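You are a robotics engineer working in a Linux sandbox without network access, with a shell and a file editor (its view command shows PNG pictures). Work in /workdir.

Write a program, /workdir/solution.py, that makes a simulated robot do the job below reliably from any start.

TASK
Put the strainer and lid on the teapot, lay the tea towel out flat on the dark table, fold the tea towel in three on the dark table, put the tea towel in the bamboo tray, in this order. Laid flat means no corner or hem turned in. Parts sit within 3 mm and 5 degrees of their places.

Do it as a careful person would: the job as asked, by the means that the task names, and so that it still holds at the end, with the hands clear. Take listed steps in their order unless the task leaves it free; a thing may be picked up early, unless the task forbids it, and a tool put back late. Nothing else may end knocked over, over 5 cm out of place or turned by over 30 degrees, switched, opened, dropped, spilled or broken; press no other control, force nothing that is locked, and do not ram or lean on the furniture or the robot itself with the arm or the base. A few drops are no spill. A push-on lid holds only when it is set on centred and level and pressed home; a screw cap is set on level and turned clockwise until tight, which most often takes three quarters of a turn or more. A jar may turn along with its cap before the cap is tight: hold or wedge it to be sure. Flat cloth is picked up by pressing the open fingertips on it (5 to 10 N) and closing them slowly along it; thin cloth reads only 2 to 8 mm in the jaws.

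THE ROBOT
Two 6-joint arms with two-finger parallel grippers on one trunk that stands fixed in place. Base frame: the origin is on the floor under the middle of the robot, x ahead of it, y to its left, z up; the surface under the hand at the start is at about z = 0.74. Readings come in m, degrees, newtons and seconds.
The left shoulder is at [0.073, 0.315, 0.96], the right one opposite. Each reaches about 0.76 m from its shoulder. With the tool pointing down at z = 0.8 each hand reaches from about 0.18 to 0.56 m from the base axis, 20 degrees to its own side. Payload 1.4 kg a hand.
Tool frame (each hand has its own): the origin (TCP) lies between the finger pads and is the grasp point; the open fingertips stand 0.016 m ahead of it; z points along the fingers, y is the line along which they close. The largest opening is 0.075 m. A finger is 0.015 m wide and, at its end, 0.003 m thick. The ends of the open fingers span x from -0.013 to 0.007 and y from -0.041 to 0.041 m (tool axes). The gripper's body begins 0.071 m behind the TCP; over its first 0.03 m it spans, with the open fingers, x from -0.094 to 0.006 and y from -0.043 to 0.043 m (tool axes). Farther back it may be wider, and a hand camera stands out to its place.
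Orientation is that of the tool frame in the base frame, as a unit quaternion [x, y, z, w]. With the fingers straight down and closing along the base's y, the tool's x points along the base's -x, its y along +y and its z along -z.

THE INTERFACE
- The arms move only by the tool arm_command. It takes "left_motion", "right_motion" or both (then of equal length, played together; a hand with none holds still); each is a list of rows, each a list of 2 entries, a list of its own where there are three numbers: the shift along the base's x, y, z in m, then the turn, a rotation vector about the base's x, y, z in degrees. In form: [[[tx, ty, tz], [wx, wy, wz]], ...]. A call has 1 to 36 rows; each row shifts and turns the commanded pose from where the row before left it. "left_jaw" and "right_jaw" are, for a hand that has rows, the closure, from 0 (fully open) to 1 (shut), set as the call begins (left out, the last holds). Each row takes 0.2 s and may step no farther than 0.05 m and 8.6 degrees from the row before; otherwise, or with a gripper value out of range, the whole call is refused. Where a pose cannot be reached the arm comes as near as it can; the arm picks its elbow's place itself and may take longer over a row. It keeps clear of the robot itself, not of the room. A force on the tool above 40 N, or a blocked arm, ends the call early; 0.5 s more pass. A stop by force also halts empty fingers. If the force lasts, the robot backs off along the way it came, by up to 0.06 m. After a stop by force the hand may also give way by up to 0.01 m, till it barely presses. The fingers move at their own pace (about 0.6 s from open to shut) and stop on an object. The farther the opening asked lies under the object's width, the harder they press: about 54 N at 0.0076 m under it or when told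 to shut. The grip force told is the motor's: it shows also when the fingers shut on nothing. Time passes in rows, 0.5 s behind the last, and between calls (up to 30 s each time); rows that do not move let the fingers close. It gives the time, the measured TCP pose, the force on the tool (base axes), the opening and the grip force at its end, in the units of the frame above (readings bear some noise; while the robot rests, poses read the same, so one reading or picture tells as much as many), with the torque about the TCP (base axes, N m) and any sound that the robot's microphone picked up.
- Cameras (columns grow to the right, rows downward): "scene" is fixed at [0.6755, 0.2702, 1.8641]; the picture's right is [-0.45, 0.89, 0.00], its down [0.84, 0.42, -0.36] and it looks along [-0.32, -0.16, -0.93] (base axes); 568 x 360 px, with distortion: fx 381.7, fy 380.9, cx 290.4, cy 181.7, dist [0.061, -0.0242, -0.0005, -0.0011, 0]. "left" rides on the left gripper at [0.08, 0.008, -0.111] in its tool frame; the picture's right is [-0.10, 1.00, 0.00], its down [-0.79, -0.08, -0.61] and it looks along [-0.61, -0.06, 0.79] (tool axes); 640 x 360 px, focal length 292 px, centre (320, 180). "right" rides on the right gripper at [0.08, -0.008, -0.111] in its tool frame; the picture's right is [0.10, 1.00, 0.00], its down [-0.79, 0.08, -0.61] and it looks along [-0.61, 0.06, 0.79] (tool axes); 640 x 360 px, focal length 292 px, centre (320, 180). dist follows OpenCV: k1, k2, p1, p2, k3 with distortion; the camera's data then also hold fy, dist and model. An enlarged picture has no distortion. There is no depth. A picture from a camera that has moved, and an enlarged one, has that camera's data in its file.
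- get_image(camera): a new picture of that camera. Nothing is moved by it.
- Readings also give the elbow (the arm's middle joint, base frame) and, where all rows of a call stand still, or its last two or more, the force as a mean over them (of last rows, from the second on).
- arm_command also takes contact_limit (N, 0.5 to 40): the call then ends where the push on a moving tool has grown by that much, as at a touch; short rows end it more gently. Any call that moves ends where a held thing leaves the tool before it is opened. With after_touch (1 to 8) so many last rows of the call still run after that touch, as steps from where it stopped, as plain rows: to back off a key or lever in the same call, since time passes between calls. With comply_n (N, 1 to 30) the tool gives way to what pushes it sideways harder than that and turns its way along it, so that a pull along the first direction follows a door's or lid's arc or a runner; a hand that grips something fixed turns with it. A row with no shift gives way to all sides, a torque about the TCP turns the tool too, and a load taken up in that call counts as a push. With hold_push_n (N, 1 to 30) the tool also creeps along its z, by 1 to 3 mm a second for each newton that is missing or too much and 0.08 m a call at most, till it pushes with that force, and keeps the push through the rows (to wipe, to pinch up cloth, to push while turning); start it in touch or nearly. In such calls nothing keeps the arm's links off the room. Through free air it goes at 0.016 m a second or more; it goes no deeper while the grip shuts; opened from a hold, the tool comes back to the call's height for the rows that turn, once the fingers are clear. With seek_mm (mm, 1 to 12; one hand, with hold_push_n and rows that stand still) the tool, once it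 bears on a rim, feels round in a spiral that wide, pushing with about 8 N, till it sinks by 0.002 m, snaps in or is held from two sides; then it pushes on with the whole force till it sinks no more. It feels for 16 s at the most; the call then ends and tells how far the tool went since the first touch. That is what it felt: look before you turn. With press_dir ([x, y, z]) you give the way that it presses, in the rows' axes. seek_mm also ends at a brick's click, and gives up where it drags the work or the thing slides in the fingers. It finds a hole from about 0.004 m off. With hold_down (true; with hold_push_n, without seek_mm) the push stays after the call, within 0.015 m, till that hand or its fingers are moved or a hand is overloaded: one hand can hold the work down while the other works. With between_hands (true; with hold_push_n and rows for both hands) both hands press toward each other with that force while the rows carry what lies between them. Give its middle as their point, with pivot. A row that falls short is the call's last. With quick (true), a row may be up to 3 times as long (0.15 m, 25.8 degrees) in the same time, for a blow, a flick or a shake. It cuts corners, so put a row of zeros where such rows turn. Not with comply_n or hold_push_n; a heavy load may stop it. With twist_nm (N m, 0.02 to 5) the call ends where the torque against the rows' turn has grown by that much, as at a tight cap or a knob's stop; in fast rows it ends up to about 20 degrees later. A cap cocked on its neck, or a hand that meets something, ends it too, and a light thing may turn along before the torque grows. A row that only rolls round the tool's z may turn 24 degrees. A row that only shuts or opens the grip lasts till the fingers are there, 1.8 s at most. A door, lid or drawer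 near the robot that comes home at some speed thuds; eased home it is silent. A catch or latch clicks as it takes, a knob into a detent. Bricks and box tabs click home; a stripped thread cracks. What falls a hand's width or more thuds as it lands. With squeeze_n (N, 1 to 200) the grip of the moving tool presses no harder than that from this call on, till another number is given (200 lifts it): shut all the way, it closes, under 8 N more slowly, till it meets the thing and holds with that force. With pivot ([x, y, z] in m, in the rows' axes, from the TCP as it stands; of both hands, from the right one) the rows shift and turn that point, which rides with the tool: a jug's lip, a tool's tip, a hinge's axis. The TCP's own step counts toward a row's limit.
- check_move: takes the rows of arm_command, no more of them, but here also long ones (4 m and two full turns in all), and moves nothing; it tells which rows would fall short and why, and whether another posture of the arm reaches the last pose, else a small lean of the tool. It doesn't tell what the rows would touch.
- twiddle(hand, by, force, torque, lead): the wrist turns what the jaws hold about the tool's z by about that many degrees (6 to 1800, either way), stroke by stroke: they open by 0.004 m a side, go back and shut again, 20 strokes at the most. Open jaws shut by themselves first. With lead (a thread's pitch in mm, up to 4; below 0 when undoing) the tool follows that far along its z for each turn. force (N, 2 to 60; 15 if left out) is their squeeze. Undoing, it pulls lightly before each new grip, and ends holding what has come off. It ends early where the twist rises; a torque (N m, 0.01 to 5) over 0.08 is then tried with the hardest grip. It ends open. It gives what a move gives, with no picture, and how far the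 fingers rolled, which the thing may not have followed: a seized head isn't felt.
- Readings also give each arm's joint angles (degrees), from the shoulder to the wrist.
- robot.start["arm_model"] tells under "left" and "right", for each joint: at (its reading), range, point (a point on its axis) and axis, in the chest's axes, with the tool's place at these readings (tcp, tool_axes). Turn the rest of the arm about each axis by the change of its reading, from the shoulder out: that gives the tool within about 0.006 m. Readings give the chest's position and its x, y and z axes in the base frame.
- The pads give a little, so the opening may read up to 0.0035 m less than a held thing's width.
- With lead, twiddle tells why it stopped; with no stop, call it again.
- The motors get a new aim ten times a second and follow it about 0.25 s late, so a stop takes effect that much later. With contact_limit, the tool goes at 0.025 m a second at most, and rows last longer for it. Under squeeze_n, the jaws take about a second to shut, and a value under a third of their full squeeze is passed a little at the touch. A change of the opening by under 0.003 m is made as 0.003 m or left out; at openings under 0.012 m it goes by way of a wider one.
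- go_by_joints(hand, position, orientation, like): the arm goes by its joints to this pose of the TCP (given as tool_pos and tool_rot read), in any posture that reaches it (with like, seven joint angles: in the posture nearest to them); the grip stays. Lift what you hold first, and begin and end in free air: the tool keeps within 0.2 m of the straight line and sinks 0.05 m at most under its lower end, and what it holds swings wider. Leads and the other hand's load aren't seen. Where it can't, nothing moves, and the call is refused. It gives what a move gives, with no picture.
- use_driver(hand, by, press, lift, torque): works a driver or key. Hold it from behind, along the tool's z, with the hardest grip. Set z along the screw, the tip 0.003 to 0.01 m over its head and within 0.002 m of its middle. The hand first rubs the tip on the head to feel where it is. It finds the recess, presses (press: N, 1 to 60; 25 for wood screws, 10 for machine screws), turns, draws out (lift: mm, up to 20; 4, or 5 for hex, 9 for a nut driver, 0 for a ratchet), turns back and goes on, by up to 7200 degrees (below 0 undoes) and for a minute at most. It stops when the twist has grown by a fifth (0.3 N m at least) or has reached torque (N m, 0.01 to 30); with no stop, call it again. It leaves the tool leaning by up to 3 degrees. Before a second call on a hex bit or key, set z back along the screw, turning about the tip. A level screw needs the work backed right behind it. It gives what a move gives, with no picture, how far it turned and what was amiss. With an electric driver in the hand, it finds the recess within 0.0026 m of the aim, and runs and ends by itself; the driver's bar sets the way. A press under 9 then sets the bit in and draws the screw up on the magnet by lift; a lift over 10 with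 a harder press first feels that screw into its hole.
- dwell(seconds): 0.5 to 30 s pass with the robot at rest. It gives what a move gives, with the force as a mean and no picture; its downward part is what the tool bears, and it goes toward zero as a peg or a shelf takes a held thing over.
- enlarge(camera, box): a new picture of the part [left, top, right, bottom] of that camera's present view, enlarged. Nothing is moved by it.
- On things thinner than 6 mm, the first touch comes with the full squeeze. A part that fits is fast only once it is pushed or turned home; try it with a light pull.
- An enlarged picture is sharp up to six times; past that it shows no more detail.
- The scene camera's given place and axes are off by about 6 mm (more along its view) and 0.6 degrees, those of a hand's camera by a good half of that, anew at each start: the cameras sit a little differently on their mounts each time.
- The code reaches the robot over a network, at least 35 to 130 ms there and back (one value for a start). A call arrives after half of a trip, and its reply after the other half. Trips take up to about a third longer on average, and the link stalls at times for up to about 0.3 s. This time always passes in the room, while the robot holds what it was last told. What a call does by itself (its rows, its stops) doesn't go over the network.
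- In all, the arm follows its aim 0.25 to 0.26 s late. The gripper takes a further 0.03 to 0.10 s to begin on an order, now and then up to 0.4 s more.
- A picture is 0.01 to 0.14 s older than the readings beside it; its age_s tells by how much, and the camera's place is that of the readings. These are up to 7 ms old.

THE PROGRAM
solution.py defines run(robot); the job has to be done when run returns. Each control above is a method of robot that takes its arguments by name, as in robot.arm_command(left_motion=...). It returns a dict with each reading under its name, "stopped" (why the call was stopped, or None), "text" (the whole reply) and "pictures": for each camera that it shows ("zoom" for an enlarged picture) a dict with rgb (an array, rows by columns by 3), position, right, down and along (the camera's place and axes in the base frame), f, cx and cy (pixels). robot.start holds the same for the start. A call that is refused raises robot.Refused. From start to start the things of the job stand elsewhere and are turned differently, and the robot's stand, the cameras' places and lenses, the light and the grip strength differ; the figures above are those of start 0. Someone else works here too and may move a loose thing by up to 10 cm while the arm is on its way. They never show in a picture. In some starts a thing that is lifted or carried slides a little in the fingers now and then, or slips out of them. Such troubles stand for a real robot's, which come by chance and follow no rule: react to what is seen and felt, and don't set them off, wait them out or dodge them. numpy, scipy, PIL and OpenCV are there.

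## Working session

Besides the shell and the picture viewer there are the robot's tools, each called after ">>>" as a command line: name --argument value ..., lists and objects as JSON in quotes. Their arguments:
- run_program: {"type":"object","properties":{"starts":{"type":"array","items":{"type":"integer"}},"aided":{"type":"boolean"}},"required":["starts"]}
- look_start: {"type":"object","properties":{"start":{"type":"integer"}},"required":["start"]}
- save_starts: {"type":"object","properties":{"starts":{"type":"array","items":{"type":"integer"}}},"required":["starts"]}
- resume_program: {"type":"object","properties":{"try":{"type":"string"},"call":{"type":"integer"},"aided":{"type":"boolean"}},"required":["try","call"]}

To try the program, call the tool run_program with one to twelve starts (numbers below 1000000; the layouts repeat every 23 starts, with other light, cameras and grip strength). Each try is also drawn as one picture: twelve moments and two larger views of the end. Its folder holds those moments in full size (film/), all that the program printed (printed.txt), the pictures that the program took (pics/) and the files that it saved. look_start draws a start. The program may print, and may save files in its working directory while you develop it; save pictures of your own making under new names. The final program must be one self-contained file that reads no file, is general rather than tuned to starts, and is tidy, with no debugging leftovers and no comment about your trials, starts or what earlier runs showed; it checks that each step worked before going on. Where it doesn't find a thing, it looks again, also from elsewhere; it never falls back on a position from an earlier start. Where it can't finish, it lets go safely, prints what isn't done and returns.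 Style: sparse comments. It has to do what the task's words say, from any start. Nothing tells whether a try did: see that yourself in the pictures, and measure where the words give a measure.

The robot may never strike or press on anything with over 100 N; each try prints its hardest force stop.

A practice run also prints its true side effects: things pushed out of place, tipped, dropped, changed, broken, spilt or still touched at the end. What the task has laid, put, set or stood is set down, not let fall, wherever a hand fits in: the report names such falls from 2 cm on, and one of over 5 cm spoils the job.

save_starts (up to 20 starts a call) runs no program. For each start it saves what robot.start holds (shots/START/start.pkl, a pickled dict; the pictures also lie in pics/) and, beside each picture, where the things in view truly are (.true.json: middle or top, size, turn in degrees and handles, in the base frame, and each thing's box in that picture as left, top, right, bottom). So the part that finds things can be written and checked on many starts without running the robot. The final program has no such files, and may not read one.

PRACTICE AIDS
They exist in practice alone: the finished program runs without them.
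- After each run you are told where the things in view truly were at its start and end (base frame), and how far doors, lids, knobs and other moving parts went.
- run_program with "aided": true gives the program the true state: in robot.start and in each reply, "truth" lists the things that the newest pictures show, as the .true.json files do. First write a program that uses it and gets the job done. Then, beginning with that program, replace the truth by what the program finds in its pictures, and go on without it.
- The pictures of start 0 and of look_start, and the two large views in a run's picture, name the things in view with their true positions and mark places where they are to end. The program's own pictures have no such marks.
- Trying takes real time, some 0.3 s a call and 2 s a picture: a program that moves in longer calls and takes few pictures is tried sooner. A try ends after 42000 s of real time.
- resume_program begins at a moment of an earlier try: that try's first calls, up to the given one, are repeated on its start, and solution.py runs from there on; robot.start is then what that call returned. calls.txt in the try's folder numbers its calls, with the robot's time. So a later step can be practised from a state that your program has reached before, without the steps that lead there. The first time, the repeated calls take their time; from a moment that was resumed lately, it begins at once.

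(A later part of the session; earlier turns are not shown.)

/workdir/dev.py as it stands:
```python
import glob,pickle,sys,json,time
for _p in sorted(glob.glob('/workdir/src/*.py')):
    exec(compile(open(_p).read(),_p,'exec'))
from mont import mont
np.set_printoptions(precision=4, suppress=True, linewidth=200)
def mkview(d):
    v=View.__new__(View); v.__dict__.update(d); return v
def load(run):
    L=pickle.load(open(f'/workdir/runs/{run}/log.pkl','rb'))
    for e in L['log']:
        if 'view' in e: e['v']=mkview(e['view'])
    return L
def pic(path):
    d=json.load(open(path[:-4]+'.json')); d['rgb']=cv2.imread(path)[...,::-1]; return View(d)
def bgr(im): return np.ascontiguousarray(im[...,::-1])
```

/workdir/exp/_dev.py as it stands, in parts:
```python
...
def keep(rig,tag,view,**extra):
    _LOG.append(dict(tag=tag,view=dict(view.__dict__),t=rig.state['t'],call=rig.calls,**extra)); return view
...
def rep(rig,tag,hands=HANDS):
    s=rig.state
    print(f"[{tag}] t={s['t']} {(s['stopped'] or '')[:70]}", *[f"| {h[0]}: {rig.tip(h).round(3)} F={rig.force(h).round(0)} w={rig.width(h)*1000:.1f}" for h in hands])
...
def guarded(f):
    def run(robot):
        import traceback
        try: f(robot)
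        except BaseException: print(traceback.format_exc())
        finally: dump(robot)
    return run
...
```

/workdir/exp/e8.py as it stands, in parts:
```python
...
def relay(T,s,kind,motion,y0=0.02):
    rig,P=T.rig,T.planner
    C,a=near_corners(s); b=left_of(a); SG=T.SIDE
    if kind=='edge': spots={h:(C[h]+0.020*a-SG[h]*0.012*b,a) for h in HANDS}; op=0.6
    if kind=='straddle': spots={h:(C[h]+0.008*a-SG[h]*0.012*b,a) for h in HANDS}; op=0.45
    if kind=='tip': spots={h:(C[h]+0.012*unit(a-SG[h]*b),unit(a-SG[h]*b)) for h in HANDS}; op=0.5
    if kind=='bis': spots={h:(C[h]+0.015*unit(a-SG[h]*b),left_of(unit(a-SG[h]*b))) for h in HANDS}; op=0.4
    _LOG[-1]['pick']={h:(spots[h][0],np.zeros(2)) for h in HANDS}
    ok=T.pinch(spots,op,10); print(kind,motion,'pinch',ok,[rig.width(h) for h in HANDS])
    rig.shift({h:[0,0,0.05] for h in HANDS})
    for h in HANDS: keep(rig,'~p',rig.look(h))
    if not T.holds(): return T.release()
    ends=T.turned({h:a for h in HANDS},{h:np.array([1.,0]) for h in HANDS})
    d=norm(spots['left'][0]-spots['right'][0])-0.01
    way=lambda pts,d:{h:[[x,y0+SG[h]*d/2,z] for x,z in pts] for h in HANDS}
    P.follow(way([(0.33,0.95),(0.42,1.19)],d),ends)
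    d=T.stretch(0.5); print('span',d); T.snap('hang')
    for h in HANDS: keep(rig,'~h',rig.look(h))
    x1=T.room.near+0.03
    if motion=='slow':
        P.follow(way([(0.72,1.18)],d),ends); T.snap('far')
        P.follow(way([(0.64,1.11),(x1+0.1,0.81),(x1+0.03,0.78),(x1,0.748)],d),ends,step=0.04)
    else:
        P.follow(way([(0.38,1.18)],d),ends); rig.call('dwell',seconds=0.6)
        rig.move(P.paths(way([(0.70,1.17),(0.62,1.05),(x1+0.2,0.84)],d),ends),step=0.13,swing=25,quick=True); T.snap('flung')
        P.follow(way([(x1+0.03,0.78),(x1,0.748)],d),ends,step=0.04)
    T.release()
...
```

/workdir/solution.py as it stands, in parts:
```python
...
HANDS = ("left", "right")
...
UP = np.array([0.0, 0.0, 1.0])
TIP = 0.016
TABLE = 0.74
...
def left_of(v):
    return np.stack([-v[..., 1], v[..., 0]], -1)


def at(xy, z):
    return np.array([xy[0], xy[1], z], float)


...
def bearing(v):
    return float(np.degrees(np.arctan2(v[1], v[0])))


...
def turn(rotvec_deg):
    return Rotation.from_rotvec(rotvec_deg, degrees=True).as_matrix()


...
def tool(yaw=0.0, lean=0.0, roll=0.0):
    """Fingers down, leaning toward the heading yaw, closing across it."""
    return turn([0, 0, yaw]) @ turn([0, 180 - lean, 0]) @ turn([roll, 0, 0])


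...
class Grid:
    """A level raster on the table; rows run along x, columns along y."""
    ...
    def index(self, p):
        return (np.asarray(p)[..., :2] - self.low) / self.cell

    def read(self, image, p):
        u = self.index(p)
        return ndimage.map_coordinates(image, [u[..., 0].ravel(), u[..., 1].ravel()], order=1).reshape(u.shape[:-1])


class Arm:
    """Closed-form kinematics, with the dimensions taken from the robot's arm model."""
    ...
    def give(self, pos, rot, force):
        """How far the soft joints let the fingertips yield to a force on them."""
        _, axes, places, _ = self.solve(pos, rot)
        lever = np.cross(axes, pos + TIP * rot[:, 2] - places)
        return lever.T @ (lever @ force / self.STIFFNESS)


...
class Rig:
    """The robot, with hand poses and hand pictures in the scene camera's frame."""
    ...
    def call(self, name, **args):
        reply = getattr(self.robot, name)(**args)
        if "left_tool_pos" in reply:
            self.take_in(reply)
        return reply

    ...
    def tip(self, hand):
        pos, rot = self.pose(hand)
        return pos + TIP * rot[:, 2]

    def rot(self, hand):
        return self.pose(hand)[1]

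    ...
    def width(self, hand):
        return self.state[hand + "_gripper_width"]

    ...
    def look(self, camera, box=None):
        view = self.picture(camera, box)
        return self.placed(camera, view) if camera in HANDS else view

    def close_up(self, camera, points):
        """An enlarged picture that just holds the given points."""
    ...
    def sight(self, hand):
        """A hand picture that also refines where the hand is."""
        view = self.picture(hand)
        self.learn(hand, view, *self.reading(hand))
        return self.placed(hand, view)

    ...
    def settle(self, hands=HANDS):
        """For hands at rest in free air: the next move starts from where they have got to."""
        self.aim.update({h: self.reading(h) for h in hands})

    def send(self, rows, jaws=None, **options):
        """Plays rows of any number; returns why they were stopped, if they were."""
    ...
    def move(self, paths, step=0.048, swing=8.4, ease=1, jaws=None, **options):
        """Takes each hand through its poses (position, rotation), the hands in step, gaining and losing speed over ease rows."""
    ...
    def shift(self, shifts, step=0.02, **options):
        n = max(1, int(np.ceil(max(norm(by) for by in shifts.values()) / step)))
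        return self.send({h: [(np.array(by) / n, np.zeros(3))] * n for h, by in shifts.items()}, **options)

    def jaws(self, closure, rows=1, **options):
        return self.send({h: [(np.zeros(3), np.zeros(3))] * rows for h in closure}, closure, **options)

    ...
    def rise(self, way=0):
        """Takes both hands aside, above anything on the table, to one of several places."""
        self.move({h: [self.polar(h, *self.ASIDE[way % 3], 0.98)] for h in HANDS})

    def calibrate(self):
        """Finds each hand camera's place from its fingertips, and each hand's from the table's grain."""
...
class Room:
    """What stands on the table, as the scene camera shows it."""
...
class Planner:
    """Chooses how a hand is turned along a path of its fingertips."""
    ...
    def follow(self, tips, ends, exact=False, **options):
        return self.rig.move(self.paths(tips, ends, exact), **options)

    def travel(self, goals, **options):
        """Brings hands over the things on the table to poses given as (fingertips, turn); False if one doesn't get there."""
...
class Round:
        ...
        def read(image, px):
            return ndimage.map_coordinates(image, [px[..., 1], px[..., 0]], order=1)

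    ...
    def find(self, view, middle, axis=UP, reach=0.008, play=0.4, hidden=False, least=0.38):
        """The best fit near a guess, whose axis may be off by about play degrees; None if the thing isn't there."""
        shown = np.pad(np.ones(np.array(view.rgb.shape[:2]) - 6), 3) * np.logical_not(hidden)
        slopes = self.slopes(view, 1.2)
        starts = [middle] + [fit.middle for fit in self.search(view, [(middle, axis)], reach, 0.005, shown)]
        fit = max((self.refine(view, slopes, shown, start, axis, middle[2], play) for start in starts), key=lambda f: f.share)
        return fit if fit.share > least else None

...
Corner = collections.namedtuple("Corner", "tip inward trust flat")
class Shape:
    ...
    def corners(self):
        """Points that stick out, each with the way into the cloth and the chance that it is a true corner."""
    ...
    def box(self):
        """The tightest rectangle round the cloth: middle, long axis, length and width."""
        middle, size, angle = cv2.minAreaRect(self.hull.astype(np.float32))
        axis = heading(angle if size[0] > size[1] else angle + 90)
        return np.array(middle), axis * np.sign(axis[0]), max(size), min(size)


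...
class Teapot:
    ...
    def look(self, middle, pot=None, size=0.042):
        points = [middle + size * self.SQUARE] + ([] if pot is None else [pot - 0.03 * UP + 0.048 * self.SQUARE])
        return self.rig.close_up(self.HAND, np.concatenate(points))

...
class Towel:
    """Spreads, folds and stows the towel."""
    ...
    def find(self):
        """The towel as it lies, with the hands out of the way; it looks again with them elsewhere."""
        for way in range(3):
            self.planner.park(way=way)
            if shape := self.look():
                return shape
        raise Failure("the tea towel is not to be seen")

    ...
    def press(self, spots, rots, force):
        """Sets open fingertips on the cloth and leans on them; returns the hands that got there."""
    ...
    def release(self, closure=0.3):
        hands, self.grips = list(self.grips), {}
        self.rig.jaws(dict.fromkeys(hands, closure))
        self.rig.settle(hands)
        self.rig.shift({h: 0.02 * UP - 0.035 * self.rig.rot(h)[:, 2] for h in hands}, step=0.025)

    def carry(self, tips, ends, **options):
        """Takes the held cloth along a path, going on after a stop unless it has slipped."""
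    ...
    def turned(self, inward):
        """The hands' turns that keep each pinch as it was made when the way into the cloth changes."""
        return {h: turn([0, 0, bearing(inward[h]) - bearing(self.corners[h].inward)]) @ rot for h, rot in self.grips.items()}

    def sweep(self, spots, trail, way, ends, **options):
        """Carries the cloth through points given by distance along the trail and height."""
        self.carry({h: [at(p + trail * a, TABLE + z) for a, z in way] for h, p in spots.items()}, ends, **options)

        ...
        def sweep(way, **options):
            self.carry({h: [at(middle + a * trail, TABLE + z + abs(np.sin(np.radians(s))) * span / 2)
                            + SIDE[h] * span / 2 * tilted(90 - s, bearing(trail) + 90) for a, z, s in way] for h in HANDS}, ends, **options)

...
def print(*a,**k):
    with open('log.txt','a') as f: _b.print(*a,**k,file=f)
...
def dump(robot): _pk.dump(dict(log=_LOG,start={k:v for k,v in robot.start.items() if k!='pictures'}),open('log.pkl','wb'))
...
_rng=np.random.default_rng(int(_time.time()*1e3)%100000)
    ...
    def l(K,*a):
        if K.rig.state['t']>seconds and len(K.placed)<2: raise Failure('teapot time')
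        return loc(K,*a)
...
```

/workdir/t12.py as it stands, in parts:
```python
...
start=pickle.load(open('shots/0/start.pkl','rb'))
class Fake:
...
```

View /workdir/tmp/m.png

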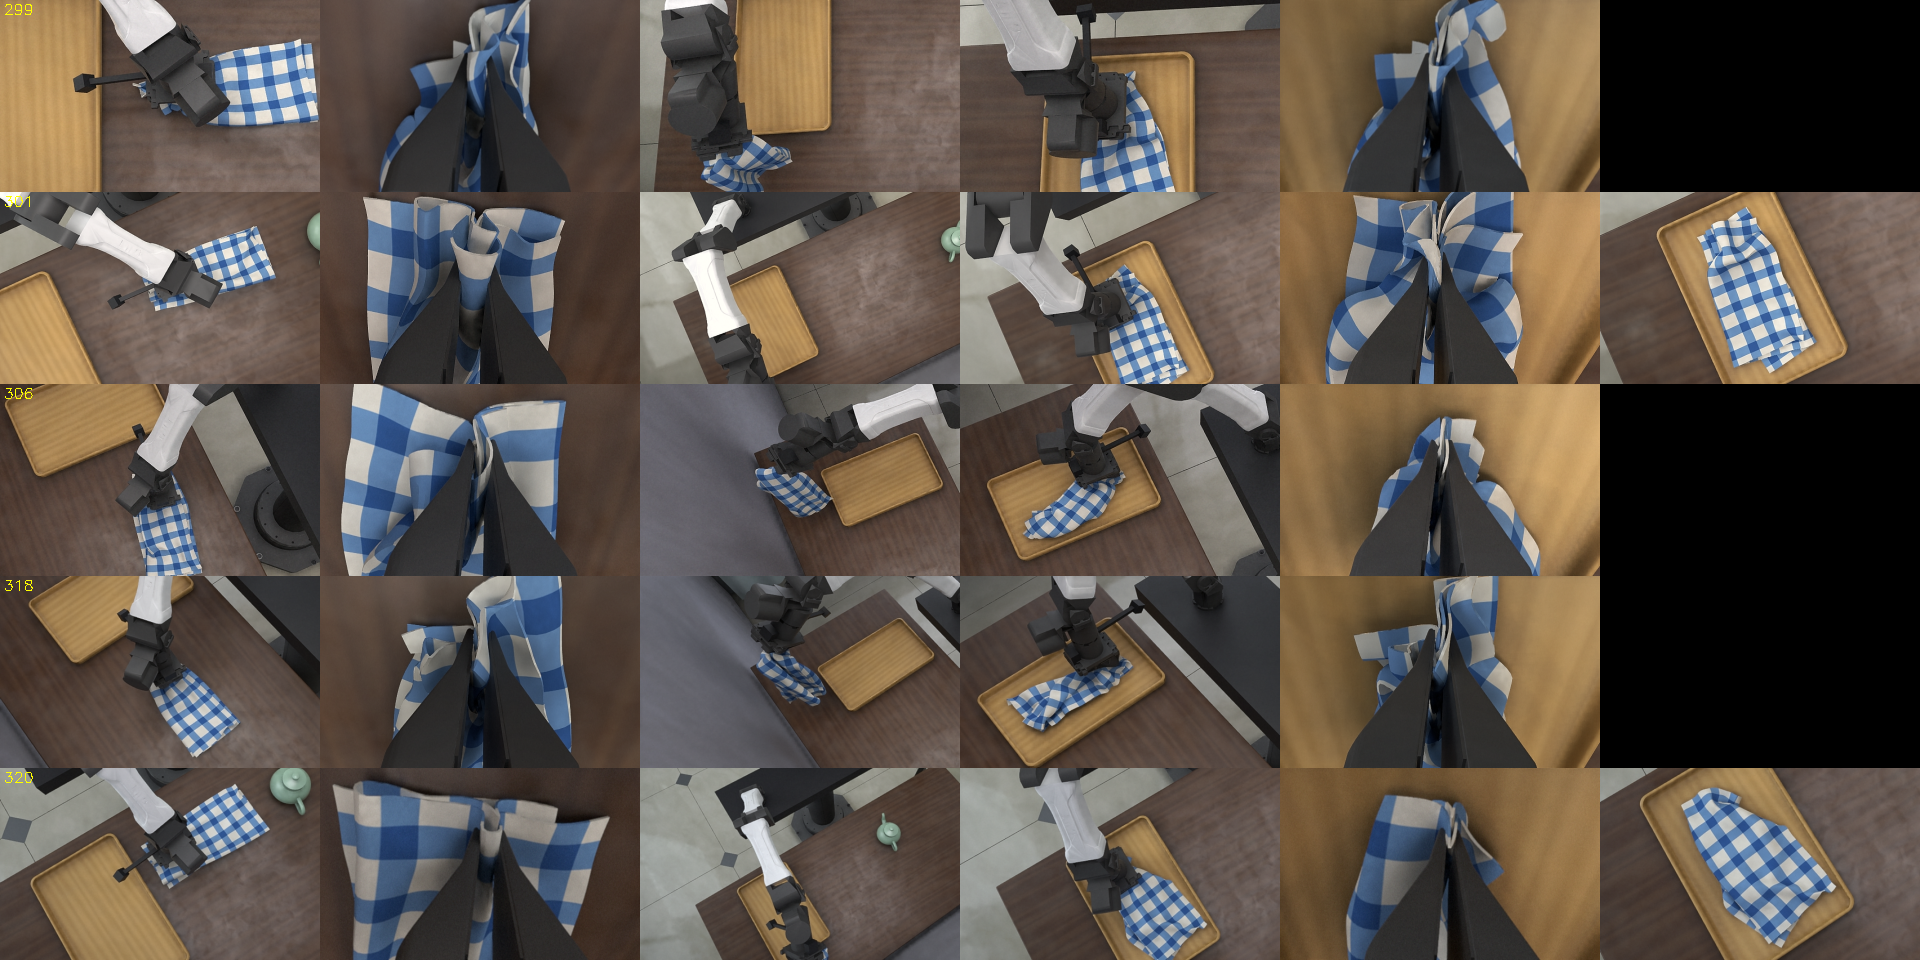

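```bash
cd /workdir; cat src/a_base.py; grep -n 'LOOK' runs/022_start301/log.txt; sed -n '188,204p' runs/022_start301/calls.txt | cut -c1-150; ls runs | awk -F_ '{print $1}' | uniq -c | tr '\n' ' '
```

```text
"""Closes the teapot, then spreads, folds and stows the tea towel."""
import collections
import contextlib
import copy
import itertools

import cv2
import numpy as np
from scipy import linalg, ndimage, optimize
from scipy.spatial.transform import Rotation, Slerp

HANDS = ("left", "right")
OTHER = {"left": "right", "right": "left"}
SIDE = {"left": 1, "right": -1}
UP = np.array([0.0, 0.0, 1.0])
TIP = 0.016
TABLE = 0.74


class Failure(Exception):
    """A step can't be finished."""


class Mishap(Exception):
    """A move went wrong; the step can be tried again."""


def unit(v):
    v = np.asarray(v, float)
    return v / (np.linalg.norm(v, axis=-1, keepdims=True) + 1e-12)


def norm(v):
    return np.linalg.norm(v, axis=-1)


def dot(a, b):
    return (a * b).sum(-1)


def left_of(v):
    return np.stack([-v[..., 1], v[..., 0]], -1)


def at(xy, z):
    return np.array([xy[0], xy[1], z], float)


def heading(deg):
    return np.stack([np.cos(np.radians(deg)), np.sin(np.radians(deg))], -1)


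def bearing(v):
    return float(np.degrees(np.arctan2(v[1], v[0])))


def over(value, limit, scale):
    """A cost that is zero up to the limit and one a scale beyond it."""
    return (np.maximum(0, (value - limit) / scale)) ** 2


def wrap(deg):
    return (deg + 180.0) % 360.0 - 180.0


def turn(rotvec_deg):
    return Rotation.from_rotvec(rotvec_deg, degrees=True).as_matrix()


def turn_of(matrix):
    return Rotation.from_matrix(matrix).as_rotvec(degrees=True)


def tool(yaw=0.0, lean=0.0, roll=0.0):
    """Fingers down, leaning toward the heading yaw, closing across it."""
    return turn([0, 0, yaw]) @ turn([0, 180 - lean, 0]) @ turn([roll, 0, 0])


def tilted(tilt, yaw):
    return at(np.sin(np.radians(tilt)) * heading(yaw), np.cos(np.radians(tilt)))


class View:
    """A picture and the pinhole camera that took it."""

    def __init__(self, pic):
        self.rgb = np.ascontiguousarray(pic["rgb"], np.uint8)
        self.pos = np.array(pic["position"], float)
        u, _, vt = np.linalg.svd(np.column_stack([pic["right"], pic["down"], pic["along"]]))
        self.rot = u @ vt
        self.f = np.array([pic["f"], pic.get("fy", pic["f"])], float)
        self.c = np.array([pic["cx"], pic["cy"]], float) - 0.5
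        if "dist" in pic:
            k = np.array([[self.f[0], 0, self.c[0]], [0, self.f[1], self.c[1]], [0, 0, 1]])
            self.rgb = cv2.undistort(self.rgb, k, np.array(pic["dist"], float))

    def pixel(self, p):
        q = (np.asarray(p, float) - self.pos) @ self.rot
        return q[..., :2] / np.maximum(q[..., 2:], 1e-3) * self.f + self.c

    def ray(self, px):
        q = (np.asarray(px, float) - self.c) / self.f
        return np.concatenate([q, np.ones_like(q[..., :1])], -1) @ self.rot.T

    def point(self, px, z):
        d = self.ray(px)
        return self.pos + d * ((z - self.pos[2]) / np.minimum(d[..., 2], -1e-3))[..., None]

    def sample(self, image, points):
        px = self.pixel(points).astype(np.float32)
        return cv2.remap(image, px[..., 0], px[..., 1], cv2.INTER_LINEAR)

    def moved(self, error, pivot):
        """The same picture from a camera turned (degrees) about pivot and shifted (mm)."""
        view = copy.copy(self)
        r = turn(error[:3])
        view.rot, view.pos = r @ self.rot, pivot + r @ (self.pos - pivot) + error[3:] / 1000
        return view


class Grid:
    """A level raster on the table; rows run along x, columns along y."""

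    def __init__(self, low, high, cell):
        self.low, self.cell = np.array(low, float), cell
        self.shape = tuple(np.round((np.array(high) - self.low) / cell).astype(int))

    def points(self, z=TABLE):
        xy = self.place(np.indices(self.shape).transpose(1, 2, 0))
        return np.dstack([xy, np.full(self.shape, z)])

    def place(self, index):
        return self.low + np.asarray(index) * self.cell

    def index(self, p):
        return (np.asarray(p)[..., :2] - self.low) / self.cell

    def read(self, image, p):
        u = self.index(p)
        return ndimage.map_coordinates(image, [u[..., 0].ravel(), u[..., 1].ravel()], order=1).reshape(u.shape[:-1])


class Arm:
    """Closed-form kinematics, with the dimensions taken from the robot's arm model."""

    STIFFNESS = np.array([80, 80, 80, 20, 20, 20])

    def __init__(self, model, chest):
        p = np.array(model["point"]) + chest
        axis = np.array(model["axis"])
        axes = np.array(model["tool_axes"]).T
        self.base = p[0, :2]
        self.side = np.sign(axis[0, 2])
        self.shoulder = np.array([norm(p[1, :2] - p[0, :2]), p[1, 2]])
        self.upper, self.fore = norm(p[3] - p[1]), norm(p[4] - p[3])
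        centre = p[5] + axis[5] * ((p[6] - p[5]) @ axis[5])
        self.link = norm(centre - p[4])
        self.wrist = axes.T @ (centre - np.array(model["tcp"]) - chest)
        bend = np.degrees(np.arccos(unit(p[3] - p[1]) @ unit(p[4] - p[3])))
        self.kink = model["at"][3] - bend
        self.range = np.array(model["range"])[[0, 1, 3, 4, 5, 6]]
        self.range[2, 0] = -180

    def solve(self, pos, rot):
        """For one pose or many: joint angles, the joints' axes and places, and the reach to spare."""
        x, y, z = np.moveaxis(rot, -1, 0)
        w = pos + rot @ self.wrist
        out = unit((w - at(self.base, 0)) * [1, 1, 0])
        across = np.cross(UP, out)
        pitch = np.arctan2(dot(z, out), z[..., 2]) % (2 * np.pi)

        def pitched(angle):
            return np.sin(angle)[..., None] * out + np.cos(angle)[..., None] * UP

        shoulder = at(self.base, self.shoulder[1]) + out * self.shoulder[0]
        d = w - self.link * pitched(pitch) - shoulder
        c = np.clip((dot(d, d) - self.upper ** 2 - self.fore ** 2) / (2 * self.upper * self.fore), -1, 1)
        bend = np.arccos(c)
        lift = np.arctan2(dot(d, out), d[..., 2]) - np.arctan2(self.fore * np.sin(bend), self.upper + self.fore * c)
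        hinge = pitched(pitch - np.pi / 2)
        q = np.degrees(np.stack([self.side * np.arctan2(out[..., 1], out[..., 0]), lift, bend, pitch - lift - bend,
                                 np.arccos(np.clip(-dot(z, across), -1, 1)),
                                 np.arctan2(dot(y, hinge), -dot(x, hinge))], -1))
        q[..., 2:4] += [self.kink, -self.kink]
        axes = np.stack([0 * z + UP, across, across, across, hinge, z], -2)
        foot = 0 * w + at(self.base, 0)
        places = np.stack([foot, shoulder, shoulder + self.upper * pitched(lift), shoulder + d, w, w], -2)
        return q, axes, places, self.upper + self.fore - norm(d)

    def margin(self, pos, rot):
        """Joint angles, and the room to the nearest joint limit, full stretch or the trunk; 2 mm count as a degree."""
        q, axes, places, slack = self.solve(pos, rot)
        heel = places[..., 4, :] - 0.08 * axes[..., 4, :] + 0.03 * rot[..., 2]
        front = np.min([pos[..., 0] + 0.05, places[..., 4, 0], heel[..., 0] + 0.08], 0)
        slack = np.minimum(slack, 0.018 + front - np.interp(pos[..., 2], [0.8, 0.88], [0.282, 0.2]))
        return q, np.minimum(np.minimum(q - self.range[:, 0], self.range[:, 1] - q).min(-1), slack * 500)

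    def give(self, pos, rot, force):
        """How far the soft joints let the fingertips yield to a force on them."""
        _, axes, places, _ = self.solve(pos, rot)
        lever = np.cross(axes, pos + TIP * rot[:, 2] - places)
        return lever.T @ (lever @ force / self.STIFFNESS)
57:LOOK 0 t=72 real=413 call=80 area=0.025 box=[0.262 0.147] faults=None 
63:LOOK 1 t=101 real=904 call=94 area=0.046 box=[0.416 0.165] faults=None 
70:LOOK 2 t=141 real=1693 call=115 area=0.051 box=[0.475 0.192] faults=None 
77:LOOK 3 t=174 real=2180 call=132 area=0.056 box=[0.473 0.245] faults=None 
86:LOOK 4 t=207 real=2644 call=150 area=0.054 box=[0.31  0.236] faults=None 
96:LOOK 5 t=250 real=3103 call=175 area=0.120 box=[0.416 0.3  ] faults=[] ready
101:LOOK 5h t=268 real=3252 call=188 area=0.079 box=[0.327 0.304] faults=None 
104:LOOK 6 t=279 real=3342 call=194 area=0.040 box=[0.303 0.141] faults=None 
114:LOOK 7 t=315 real=3737 call=218 area=0.039 box=[0.31  0.156] faults=None 
188 268.4 s enlarge
189 272.5 s arm_command
190 274.1 s arm_command
191 275.3 s arm_command
192 278.9 s arm_command
193 279.0 s get_image
194 279.4 s enlarge
195 284.1 s arm_command
196 284.2 s get_image
197 286.0 s arm_command
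198 288.2 s arm_command
199 290.4 s arm_command
200 291.4 s arm_command
201 292.7 s arm_command
202 294.8 s arm_command
203 297.7 s arm_command
204 297.8 s enlarge
      1 003       1 004       2 005       6 006       4 007       1 008      10 009       6 010       1 011       1 012       1 013       1 014       1 015       1 016       4 017      12 018      12 019      12 020      12 021      12 022 
```

```bash
cd /workdir; cat src/b_see.py | sed -n 1,60p; grep -n 'class Drift' -A40 src/b_see.py; for r in runs/011* runs/013* runs/015* runs/016*; do echo $r; stat -c '%y %n' $r/solution.py $r/film.png; done
```

```text
def blur(image, sigma):
    return cv2.GaussianBlur(np.asarray(image, np.float32), (0, 0), sigma)


def disc(radius):
    return cv2.getStructuringElement(cv2.MORPH_ELLIPSE, (2 * radius + 1,) * 2)


def morph(mask, operation, radius):
    return cv2.morphologyEx(mask.astype(np.uint8), operation, disc(radius)) > 0


def blobs(mask, least=1):
    """The connected parts of a mask, largest first."""
    _, labels, stats, _ = cv2.connectedComponentsWithStats(mask.astype(np.uint8))
    order = 1 + np.argsort(-stats[1:, cv2.CC_STAT_AREA])
    return [labels == k for k in order[:12] if stats[k, cv2.CC_STAT_AREA] >= least]


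class Colours:
    """Masks of a picture by log colour ratios, which shading leaves alone."""

    def __init__(self, rgb, sigma=1.0):
        r, self.light, b = np.log(blur(rgb, sigma) + 1).transpose(2, 0, 1)
        self.warm, self.leafy = r - b, self.light - (r + b) / 2
        lit = self.light > 3.2
        self.blue = lit & (self.warm < -0.27) & (self.leafy > -0.07) & (self.light > 3.7)
        self.green = lit & (self.leafy > 0.075) & (abs(self.warm) < 0.2)
        self.bamboo = lit & (self.warm > 0.5) & (self.leafy > 0.06)
        self.wood = lit & (self.warm > 0.13) & (self.leafy < 0.03)


FINGERS = np.s_[205:235, np.r_[212:228, 412:428]]


def balance(view, on_hand):
    """Gains that undo a camera's colour cast, judged by the open fingers or by the table."""
    colours = Colours(view.rgb, 0.7)
    if on_hand:
        warm, leafy = 0.044 - np.median(colours.warm[FINGERS]), -0.011 - np.median(colours.leafy[FINGERS])
    else:
        table = Grid([0.3, -0.6], [0.75, 0.6], 0.004).points()
        warm, leafy = 0.339 - np.median(view.sample(colours.warm, table)), -0.033 - np.median(view.sample(colours.leafy, table))
    return np.exp([warm / 2 - leafy, 0, -warm / 2 - leafy])


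def grain(view, grid):
    """The table's grain from above, at even contrast, and its mask."""
    colours = Colours(view.rgb, 1.5)
    points = grid.points()
    steep = norm(points - view.pos) < 2.1 * (view.pos[2] - TABLE)
    wood = morph(morph(colours.wood, cv2.MORPH_OPEN, 3), cv2.MORPH_ERODE, 3)
    mask = ((view.sample(wood.astype(np.float32), points) > 0.99) & steep).astype(np.float32)
    image = blur(view.rgb, max(0.3, 0.4 * grid.cell * view.f[0] / (view.pos[2] - TABLE)))
    level = view.sample(np.log(np.maximum(image[..., 0] - 0.6 * image[..., 2], 0) + 8), points)

    def mean(values, across, along):
        sigma = np.array([across, along]) / grid.cell
160:class Drift:
161-    """Learns how far a hand truly is from its reading: joint offsets plus a local rest."""
162-
163-    LOCAL = np.diag([0.4, 0.4, 0.3, 2.0, 2.5, 2.0]) ** 2
164-    NOISE = np.diag([0.25, 0.25, 0.2, 1.0, 2.0, 1.0]) ** 2
165-
166-    def __init__(self, arm):
167-        self.arm = arm
168-        self.poses, self.errors, self.spreads = [], [], []
169-        self.inverse = None
170-
171-    def describe(self, pos, rot):
172-        q, axes, places, _ = self.arm.solve(pos, rot)
173-        axes = np.r_[1.8 * axes, np.diag([0.5, 0.5, 1.0])]
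174-        places = np.r_[places, [[0.45, 0, TABLE]] * 3]
175-        twists = np.c_[axes, np.cross(np.radians(axes), pos - places) * 1000]
176-        return q, np.r_[twists, np.c_[np.zeros((3, 3)), np.diag([13, 13, 6])]].T
177-
178-    def kernel(self, a, b):
179-        return a[1] @ b[1].T + self.LOCAL * np.exp(-0.5 * (((a[0] - b[0]) / 25) ** 2).sum())
180-
181-    def predict(self, pos, rot):
182-        here = self.describe(pos, rot)
183-        spread = self.kernel(here, here) + self.NOISE
184-        if not self.poses:
185-            return np.zeros(6), spread
186-        k = np.hstack([self.kernel(here, other) for other in self.poses])
187-        return k @ self.inverse @ np.concatenate(self.errors), spread - k @ self.inverse @ k.T
188-
189-    def add(self, pos, rot, error, spread):
190-        self.poses.append(self.describe(pos, rot))
191-        self.errors.append(error)
192-        self.spreads.append(spread + self.NOISE)
193-        k = np.block([[self.kernel(a, b) for b in self.poses] for a in self.poses])
194-        self.inverse = np.linalg.inv(k + linalg.block_diag(*self.spreads))
runs/011_start9
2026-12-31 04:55:34.272279297 +0000 runs/011_start9/solution.py
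1970-01-01 00:00:00.000000000 +0000 runs/011_start9/film.png
runs/013_start9
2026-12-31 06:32:29.182377702 +0000 runs/013_start9/solution.py
1970-01-01 00:00:00.000000000 +0000 runs/013_start9/film.png
runs/015_start9
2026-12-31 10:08:54.511287956 +0000 runs/015_start9/solution.py
1970-01-01 00:00:00.000000000 +0000 runs/015_start9/film.png
runs/016_start9
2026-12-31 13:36:09.776813545 +0000 runs/016_start9/solution.py
1970-01-01 00:00:00.000000000 +0000 runs/016_start9/film.png
```

```bash
cd /workdir
cat > exp/_res.py <<'E'

import os as _os
def resumed(robot,run):
    L=_pk.load(open(f'/workdir/runs/{run}/log.pkl','rb')); start=dict(L['start']); start['pictures']={}
    for n in ('scene','left','right'):
        d=_json.load(open(f'/workdir/runs/{run}/pics/000_{n}.json')); d['rgb']=cv2.imread(f'/workdir/runs/{run}/pics/000_{n}.png')[...,::-1]; start['pictures'][n]=d
    class P:
        def __getattr__(s,n): return start if n=='start' else getattr(robot,n)
    rig=Rig(P()); rig.call('dwell',seconds=0.5); rig.settle()
    room=Room(); room.__dict__.update([e for e in L['log'] if 'room' in e][-1]['room']); planner=Planner(rig,room)
    f=f'/workdir/tmp/cal_{run}.pkl'
    if _os.path.exists(f):
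        c=_pk.load(open(f,'rb')); rig.mount=c['mount']; rig.ground.__dict__.update(c['ground'])
        for h in HANDS: rig.drift[h].__dict__.update(c[h])
    else:
        rig.rise(); rig.calibrate()
        c=dict(mount=rig.mount,ground=rig.ground.__dict__,**{h:{k:v for k,v in rig.drift[h].__dict__.items() if k!='arm'} for h in HANDS})
        for name in (f,'cal.pkl'):
            try: _pk.dump(c,open(name,'wb'))
            except Exception as e: print('no cal',name,e)
    return rig,room,planner,Towel(rig,room,planner)
def job():
    """the next line of the queue: by the number of tries there are"""
    lines=[l for l in open('/workdir/tmp/queue.txt').read().split('\n') if l.strip()]
    try:
        open('/workdir/tmp/queue.txt','w').write('\n'.join(lines[1:]+lines[:1]))
    except Exception as e: print('queue not writable',e); return eval(lines[_rng.integers(len(lines))])
    print('JOB',lines[0],_time.strftime('%H:%M:%S')); return eval(lines[0])
E
grep -n 'class Ground' -A22 src/b_see.py; cat build.py; cat t34.py; grep -rn 'def restore' -A14 runs/016_start9/solution.py; grep -n 'def checkpoint' -A8 runs/016_start9/solution.py; grep -n 'restore(' runs/016_start9/solution.py
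```

```text
80:class Ground:
81-    """The table as the scene camera shows it, for placing the hand cameras."""
82-
83-    def __init__(self):
84-        self.grid = Grid([0.0, -1.0], [1.1, 1.0], 0.002)
85-        self.grain = np.zeros(self.grid.shape, np.float32)
86-
87-    def add(self, view):
88-        band, _ = grain(view, self.grid)
89-        frame = np.pad(np.ones(np.array(view.rgb.shape[:2]) - 12, np.float32), 6)
90-        inside = view.sample(frame, self.grid.points()) > 0.99
91-        self.grain[inside] = band[inside]
92-
93-    def locate(self, view, pivot, mean, spread):
94-        """The error of a hand camera's pose and its covariance, given a prior for it; None if the match is poor."""
95-        guess = view.moved(mean, pivot)
96-        corner = np.round(self.grid.index(guess.point([320, 90], TABLE))).astype(int) - 100
97-        reach = int(np.clip(np.sqrt(spread[3:5, 3:5].trace()), 5, 30) * 1.2)
98-        corner = np.clip(corner, reach, np.array(self.grid.shape) - 200 - reach)
99-        grid = Grid(self.grid.place(corner), self.grid.place(corner + 200), self.grid.cell)
100-        band, mask = grain(guess, grid)
101-        if mask.sum() < 1500:
102-            return None
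import sys,glob
files=sorted(glob.glob('src/*.py'))+(['exp/_dev.py',sys.argv[1]] if len(sys.argv)>1 else [])
open('solution.py','w').write(''.join(open(f).read() for f in files))
compile(open('solution.py').read(),'solution.py','exec')
# dry run of the whole program with faked fits and logged towel views
from t12 import *
import os
src=open('solution.py').read().replace("with open('log.txt','a') as f: _b.print(*a,**k,file=f)","_b.print(*a,**k)").replace("'log.pkl'","'tmp/log.pkl'").replace("'moves.txt'","'tmp/moves.txt'")
g={}; exec(compile(src,'solution.py','exec'),g)
st=pickle.load(open(f'shots/{sys.argv[1]}/start.pkl','rb')); start.update(st); start['stopped']=None; start['text']=''; start.pop('truth',0)
class F2(Fake):
    class Refused(Exception): pass
    def arm_command(s,**a):
        import io,contextlib
        o=io.StringIO()
        with contextlib.redirect_stdout(o): r=Fake.arm_command(s,**a)
        for l in o.getvalue().splitlines():
            if float(l.split()[-1])<2: print('   !!',l)
        for h in HANDS:
            if h+'_jaw' in a: r[h+'_gripper_width']=max(.075*(1-a[h+'_jaw']),.008); r[h+'_gripper_force']=0
        r['t']=r['t']+.2*len(a.get('left_motion') or a['right_motion'])+.6
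        return r
f=F2(); f.arms={h:Arm(start['arm_model'][h],np.array(start['chest position'])) for h in HANDS}
g['Rig'].learn=lambda *a,**k:None
def ff(s,v,m,a=UP,*b,**k):
    if s in(g['POT'],g['FLANGE'],g['BELLY'],g['LID'],g['STRAINER']): return g['Fit'](1,m,a)
g['Round'].find=ff
g['Round'].poses=lambda s,v,gs,*a:[g['Fit'](1,*gs[np.random.randint(len(gs))*int(os.environ.get('FALL',0))])]
g['Round'].cover=lambda s,v,f:np.ones(v.rgb.shape[:2],bool)
if os.environ.get('FALL'): g['Room'].parts=property(lambda s:{},lambda s,v:None)
g['Teapot'].holds=lambda s,p:True; g['Rig'].width=lambda s,h:.008 if np.random.rand()<.8 or sys._getframe(1).f_code.co_name!='pinch' else 0
if len(sys.argv)>2: g['Teapot'].place=lambda s,p:s.room.lift(p.name)
pic_=g['Rig'].picture
def pc(rig,c,b=None):
    l=dict(rig.latest); v=pic_(rig,c,b); rig.latest=l; return v
g['Rig'].picture=pc
seq=[('010_start9',i) for i in (0,2,4,6,8,11)]+[('011_start9',i) for i in (17,24)]+[('015_start9',1),('015_start9',9),('015_start9',15),('016_start9',6),('016_start9',13)]
if len(sys.argv)>2:
    seq=[('011_start9',24),('015_start9',1),('016_start9',6),('016_start9',13),('016_start9',13)]
    g['Shape'].faults=lambda s:[] if s.area>.12 else None; g['Towel'].lies_ready=lambda T,s:True; g['Towel'].folded=lambda T,s,*a:s.area<.045; g['Towel'].stowed=lambda T,s:len(seq)<2
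def look(T):
    r,i=seq.pop(0); v=load(r)['log'][i]['v']; t=time.time(); s=g['Shape'](v,Grid([.15,-.65],[.85,.35],.001)); fl=s.faults()
    print('LOOK',r,i,round(s.area,3),np.round(s.box()[2:],3),fl and len(fl),T.folded(s),T.stowed(s),'cpu',round(time.process_time())); g['_LOG'].append(dict(tag='look')); return s
g['Towel'].look=look
g['run'](f)
1064:def restore(robot, path):
1065-    def de(o):
1066-        if isinstance(o,tuple) and len(o)==3 and isinstance(o[0],str) and o[0]=='obj':
1067-            c=globals()[o[1]]; x=c.__new__(c); x.__dict__.update({k:de(v) for k,v in o[2].items()}); return x
1068-        if isinstance(o,dict): return {k:de(v) for k,v in o.items()}
1069-        if isinstance(o,list): return [de(v) for v in o]
1070-        return o
1071-    d=de(_pk.load(open(path,'rb'))); rig=Rig.__new__(Rig); rig.__dict__.update(d['rig']); rig.robot=robot; rig.state=robot.start; rig.calls=0
1072-    if 'left_tool_pos' not in rig.state: rig.call('dwell',seconds=0.5)
1073-    return rig,d['extra']
1074-_call=Rig.call
1075-def _counted(self,name,**a):
1076-    self.calls=getattr(self,'calls',0)+1
1077-    t0=self.state['t']; r=_call(self,name,**a)
1078-    if name=='arm_command':
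1059:def checkpoint(rig, name, **extra):
1060-    n=rig.calls
1061-    d={k:v for k,v in rig.__dict__.items() if k not in ('robot','state')}
1062-    ser=lambda o: ('obj',type(o).__name__,{k:ser(v) for k,v in o.__dict__.items()}) if type(o).__name__ in globals() and hasattr(o,'__dict__') and not isinstance(o,np.ndarray) else ({k:ser(v) for k,v in o.items()} if isinstance(o,dict) else ([ser(v) for v in o] if isinstance(o,list) else o))
1063-    _pk.dump(ser(dict(rig=d,extra=extra)),open(f'ck_{name}.pkl','wb')); print('checkpoint',name,'call',n)
1064-def restore(robot, path):
1065-    def de(o):
1066-        if isinstance(o,tuple) and len(o)==3 and isinstance(o[0],str) and o[0]=='obj':
1067-            c=globals()[o[1]]; x=c.__new__(c); x.__dict__.update({k:de(v) for k,v in o[2].items()}); return x
1064:def restore(robot, path):
1116:    rig,x=restore(robot,'/workdir/runs/'+path) if not path.startswith('{') else None
```

```bash
cd /workdir; python3 - <<'E'
s=open('exp/_res.py').read()
s=s.replace("import os as _os","import os as _os, glob as _glob")
s=s.replace("""    f=f'/workdir/tmp/cal_{run}.pkl'
    if _os.path.exists(f):
        c=_pk.load(open(f,'rb'));""","""    f=sorted(_glob.glob(f'/workdir/runs/*{run[3:]}/cal.pkl'))
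    if f:
        c=_pk.load(open(f[0],'rb'));""")
s=s.replace("""        for name in (f,'cal.pkl'):
            try: _pk.dump(c,open(name,'wb'))
            except Exception as e: print('no cal',name,e)
""","""        _pk.dump(c,open('cal.pkl','wb'))
""")
s=s[:s.index('def job')]+'''def job(jobs,first):
    """by the number of finished tries from number first on"""
    k=len({f.split('/')[-2][:3] for f in _glob.glob('/workdir/runs/*/log.pkl') if int(f.split('/')[-2][:3])>=first})
    print('JOB',k,jobs[k%len(jobs)],_time.strftime('%H:%M:%S')); return jobs[k%len(jobs)]
'''
open('exp/_res.py','w').write(s)
s=open('build.py').read().replace("['exp/_dev.py',sys.argv[1]]","['exp/_dev.py']+sys.argv[1:]")
open('build.py','w').write(s)
E
cat > exp/e19.py <<'E'

JOBS=[dict(kind='straddle',roll=6,inset=.034,force=14,out=0),
      dict(kind='scoop',tilt=50,closure=.4,push=.04,out=.025),
      dict(kind='straddle',roll=13,inset=.034,force=12,out=.025),
      dict(kind='straddle',roll=0,inset=.047,force=18,out=0),
      dict(kind='scoop',tilt=30,closure=.2,push=.03,out=0),]
def shot(T,tag,side=False):
    rig=T.rig; p=rig.tip('right'); rep(rig,tag,['right'])
    pts=np.array([[p[0]+a,p[1]+b,z] for a in(-.2,.2) for b in(-.2,.2) for z in(TABLE,p[2])])
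    if side: keep(rig,tag,rig.look('left'))
    else: keep(rig,tag,rig.look('right',[160,60,480,240]))
    keep(rig,tag,rig.close_up('scene',pts))
def straddle(T,end,axis,roll,inset,force,**_):
    rig,h=T.rig,'right'; spot=end+inset*axis
    level=tool(bearing(axis)-90); rot=turn(at(-roll*left_of(axis),0))@level
    T.planner.travel({h:(at(spot,T.HOVER),rot)},jaws={h:0}); rig.sight(h)
    pose=lambda z:(at(spot,TABLE+z+.04*np.sin(np.radians(roll)))-TIP*rot[:,2],rot)
    rig.move({h:[pose(.022)]},step=.04); rig.settle([h])
    pos=pose(-.006)[0]; rig.move({h:[pose(0),(pos-rig.arms[h].give(pos,rot,force*UP),rot)]},step=.008)
    print('z axis',rig.rot(h)[:,2].round(2)); shot(T,'down')
    rig.jaws({h:1},rows=2); return level
def scoop(T,end,axis,tilt,closure,push,**_):
    rig,h=T.rig,'right'; half=.0375*(1-closure)+.003
    level=tool(bearing(axis)-90); rot=turn(at(-tilt*left_of(axis),0))@level
    low=rot[:,1]*-np.sign(rot[2,1])
    pose=lambda a,z,half=half:(at(end+a*axis,TABLE+z)-half*low-TIP*rot[:,2],rot)
    spot=end+.11*axis; lrot=tool(bearing(-axis),20)
    T.planner.travel({h:(pose(-.014,.09)[0]+TIP*rot[:,2],rot),'left':(at(spot,T.HOVER),lrot)},jaws={h:closure,'left':0}); rig.sight(h); rig.sight('left')
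    T.corners['left']=Corner(spot,axis,1,False); T.press({'left':(spot,left_of(axis),0)},{'left':lrot},5)
    rig.move({h:[pose(-.014,.02)]},step=.04); rig.settle([h])
    pos=pose(-.014,-.006)[0]; give=rig.arms[h].give(pos,rot,3*UP)
    rig.move({h:[pose(-.014,0),(pos-give,rot)]},step=.008); rep(rig,'down',['right']); print('z axis',rig.rot(h)[:,2].round(2))
    rig.shift({h:at((push+.014)*axis,0)},step=.008); shot(T,'down')
    rig.send({h:[(low*(half-.003)/4,np.zeros(3))]*3+[(np.zeros(3),np.zeros(3))]},{h:1})
    rig.settle(['left']); rig.shift({'left':.06*UP},step=.03)
    return level
def test(robot):
    J=job(JOBS,23); rig,room,planner,T=resumed(robot,'022_start301'); h='right'
    shape=T.find(); middle,axis,length,_=shape.box(); axis=axis*np.sign(axis[1]); end=middle-axis*length/2
    T.corners={h:Corner(end,axis,1,False)}
    level=globals()[J['kind']](T,end,axis,**J); T.grips={h:level}; shot(T,'shut')
    if rig.width(h)<.0008: return
    T.carry({h:[at(end+.05*axis,TABLE+.1),at(end+.1*axis,TABLE+.33)]},T.grips,step=.035)
    p=rig.tip(h)
    planner.follow({'left':[at(p[:2]+[-.08,.3],.96)]},{'left':tool(-70,40)},jaws={'left':0}); shot(T,'hung',True)
    centre,trail,_=room.tray
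    spots,ends={h:centre-.125*trail},T.turned({h:trail})
    T.sweep(spots,trail,[(.33,.32)],ends); rig.call('dwell',seconds=.8); shot(T,'over',True)
    T.sweep(spots,trail,[(.33,.28),(.24,.225),(.12,.13),(.04,.05),(0,.016)],ends,step=.03); shot(T,'low')
    if J['out']:
        rig.jaws({h:.7}); rig.settle([h]); rig.shift({h:at(-J['out']*trail,.004)},step=.01); T.grips={}; rig.shift({h:.05*UP})
    else: T.release(.3)
    T.find()
run=guarded(test)
E
python3 build.py exp/_res.py exp/e19.py
cat > t70.py <<'E'
# dry run of a resumed experiment: python3 t70.py JOB
from t12 import *
import os
src=open('solution.py').read().replace("with open('log.txt','a') as f: _b.print(*a,**k,file=f)","_b.print(*a,**k)").replace("'log.pkl'","'tmp/log.pkl'").replace("'moves.txt'","'tmp/moves.txt'").replace("'cal.pkl'","'tmp/cal.pkl'")
g={}; exec(compile(src,'solution.py','exec'),g)
L=load('022_start301'); st=pickle.load(open(f'shots/2/start.pkl','rb')); start.update(st); start['stopped']=None; start['text']=''; start.pop('truth',0)
class F2(Fake):
    class Refused(Exception): pass
    def arm_command(s,**a):
        import io,contextlib
        o=io.StringIO()
        with contextlib.redirect_stdout(o): r=Fake.arm_command(s,**a)
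        for l in o.getvalue().splitlines():
            if float(l.split()[-1])<4: print('   !!',l)
        for h in HANDS:
            if h+'_jaw' in a: r[h+'_gripper_width']=max(.075*(1-a[h+'_jaw']),.008); r[h+'_gripper_force']=0
        r['t']=r['t']+.2*len(a.get('left_motion') or a['right_motion'])+.6
        return r
f=F2(); f.arms={h:Arm(start['arm_model'][h],np.array(start['chest position'])) for h in HANDS}
g['Rig'].learn=lambda *a,**k:None; g['Rig'].fit_mount=lambda *a:None
pic_=g['Rig'].picture
def pc(rig,c,b=None):
    l=dict(rig.latest); v=pic_(rig,c,b); rig.latest=l; return v
g['Rig'].picture=pc
v=[e for e in L['log'] if e['tag']=='look'][6]['v']
g['Towel'].look=lambda T:g['Shape'](v,Grid([.15,-.65],[.85,.35],.001))
g['job']=lambda J,n:J[int(sys.argv[1])]
g['run'](f)
E
for j in 0 1; do python3 t70.py $j; done
```

```text
Traceback (most recent call last):
  File "solution.py", line 1992, in run
    try: f(robot)
         ~^^^^^^^
  File "solution.py", line 2069, in test
    J=job(JOBS,23); rig,room,planner,T=resumed(robot,'022_start301'); h='right'
                                       ~~~~~~~^^^^^^^^^^^^^^^^^^^^^^
  File "solution.py", line 2026, in resumed
    _pk.dump(c,open('cal.pkl','wb'))
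    ~~~~~~~~^^^^^^^^^^^^^^^^^^^^^^^^
_pickle.PicklingError: Can't pickle <class 'Grid'>: attribute lookup Grid on builtins failed

Traceback (most recent call last):
  File "solution.py", line 1992, in run
    try: f(robot)
         ~^^^^^^^
  File "solution.py", line 2069, in test
    J=job(JOBS,23); rig,room,planner,T=resumed(robot,'022_start301'); h='right'
                                       ~~~~~~~^^^^^^^^^^^^^^^^^^^^^^
  File "solution.py", line 2026, in resumed
    _pk.dump(c,open('cal.pkl','wb'))
    ~~~~~~~~^^^^^^^^^^^^^^^^^^^^^^^^
_pickle.PicklingError: Can't pickle <class 'Grid'>: attribute lookup Grid on builtins failed
```

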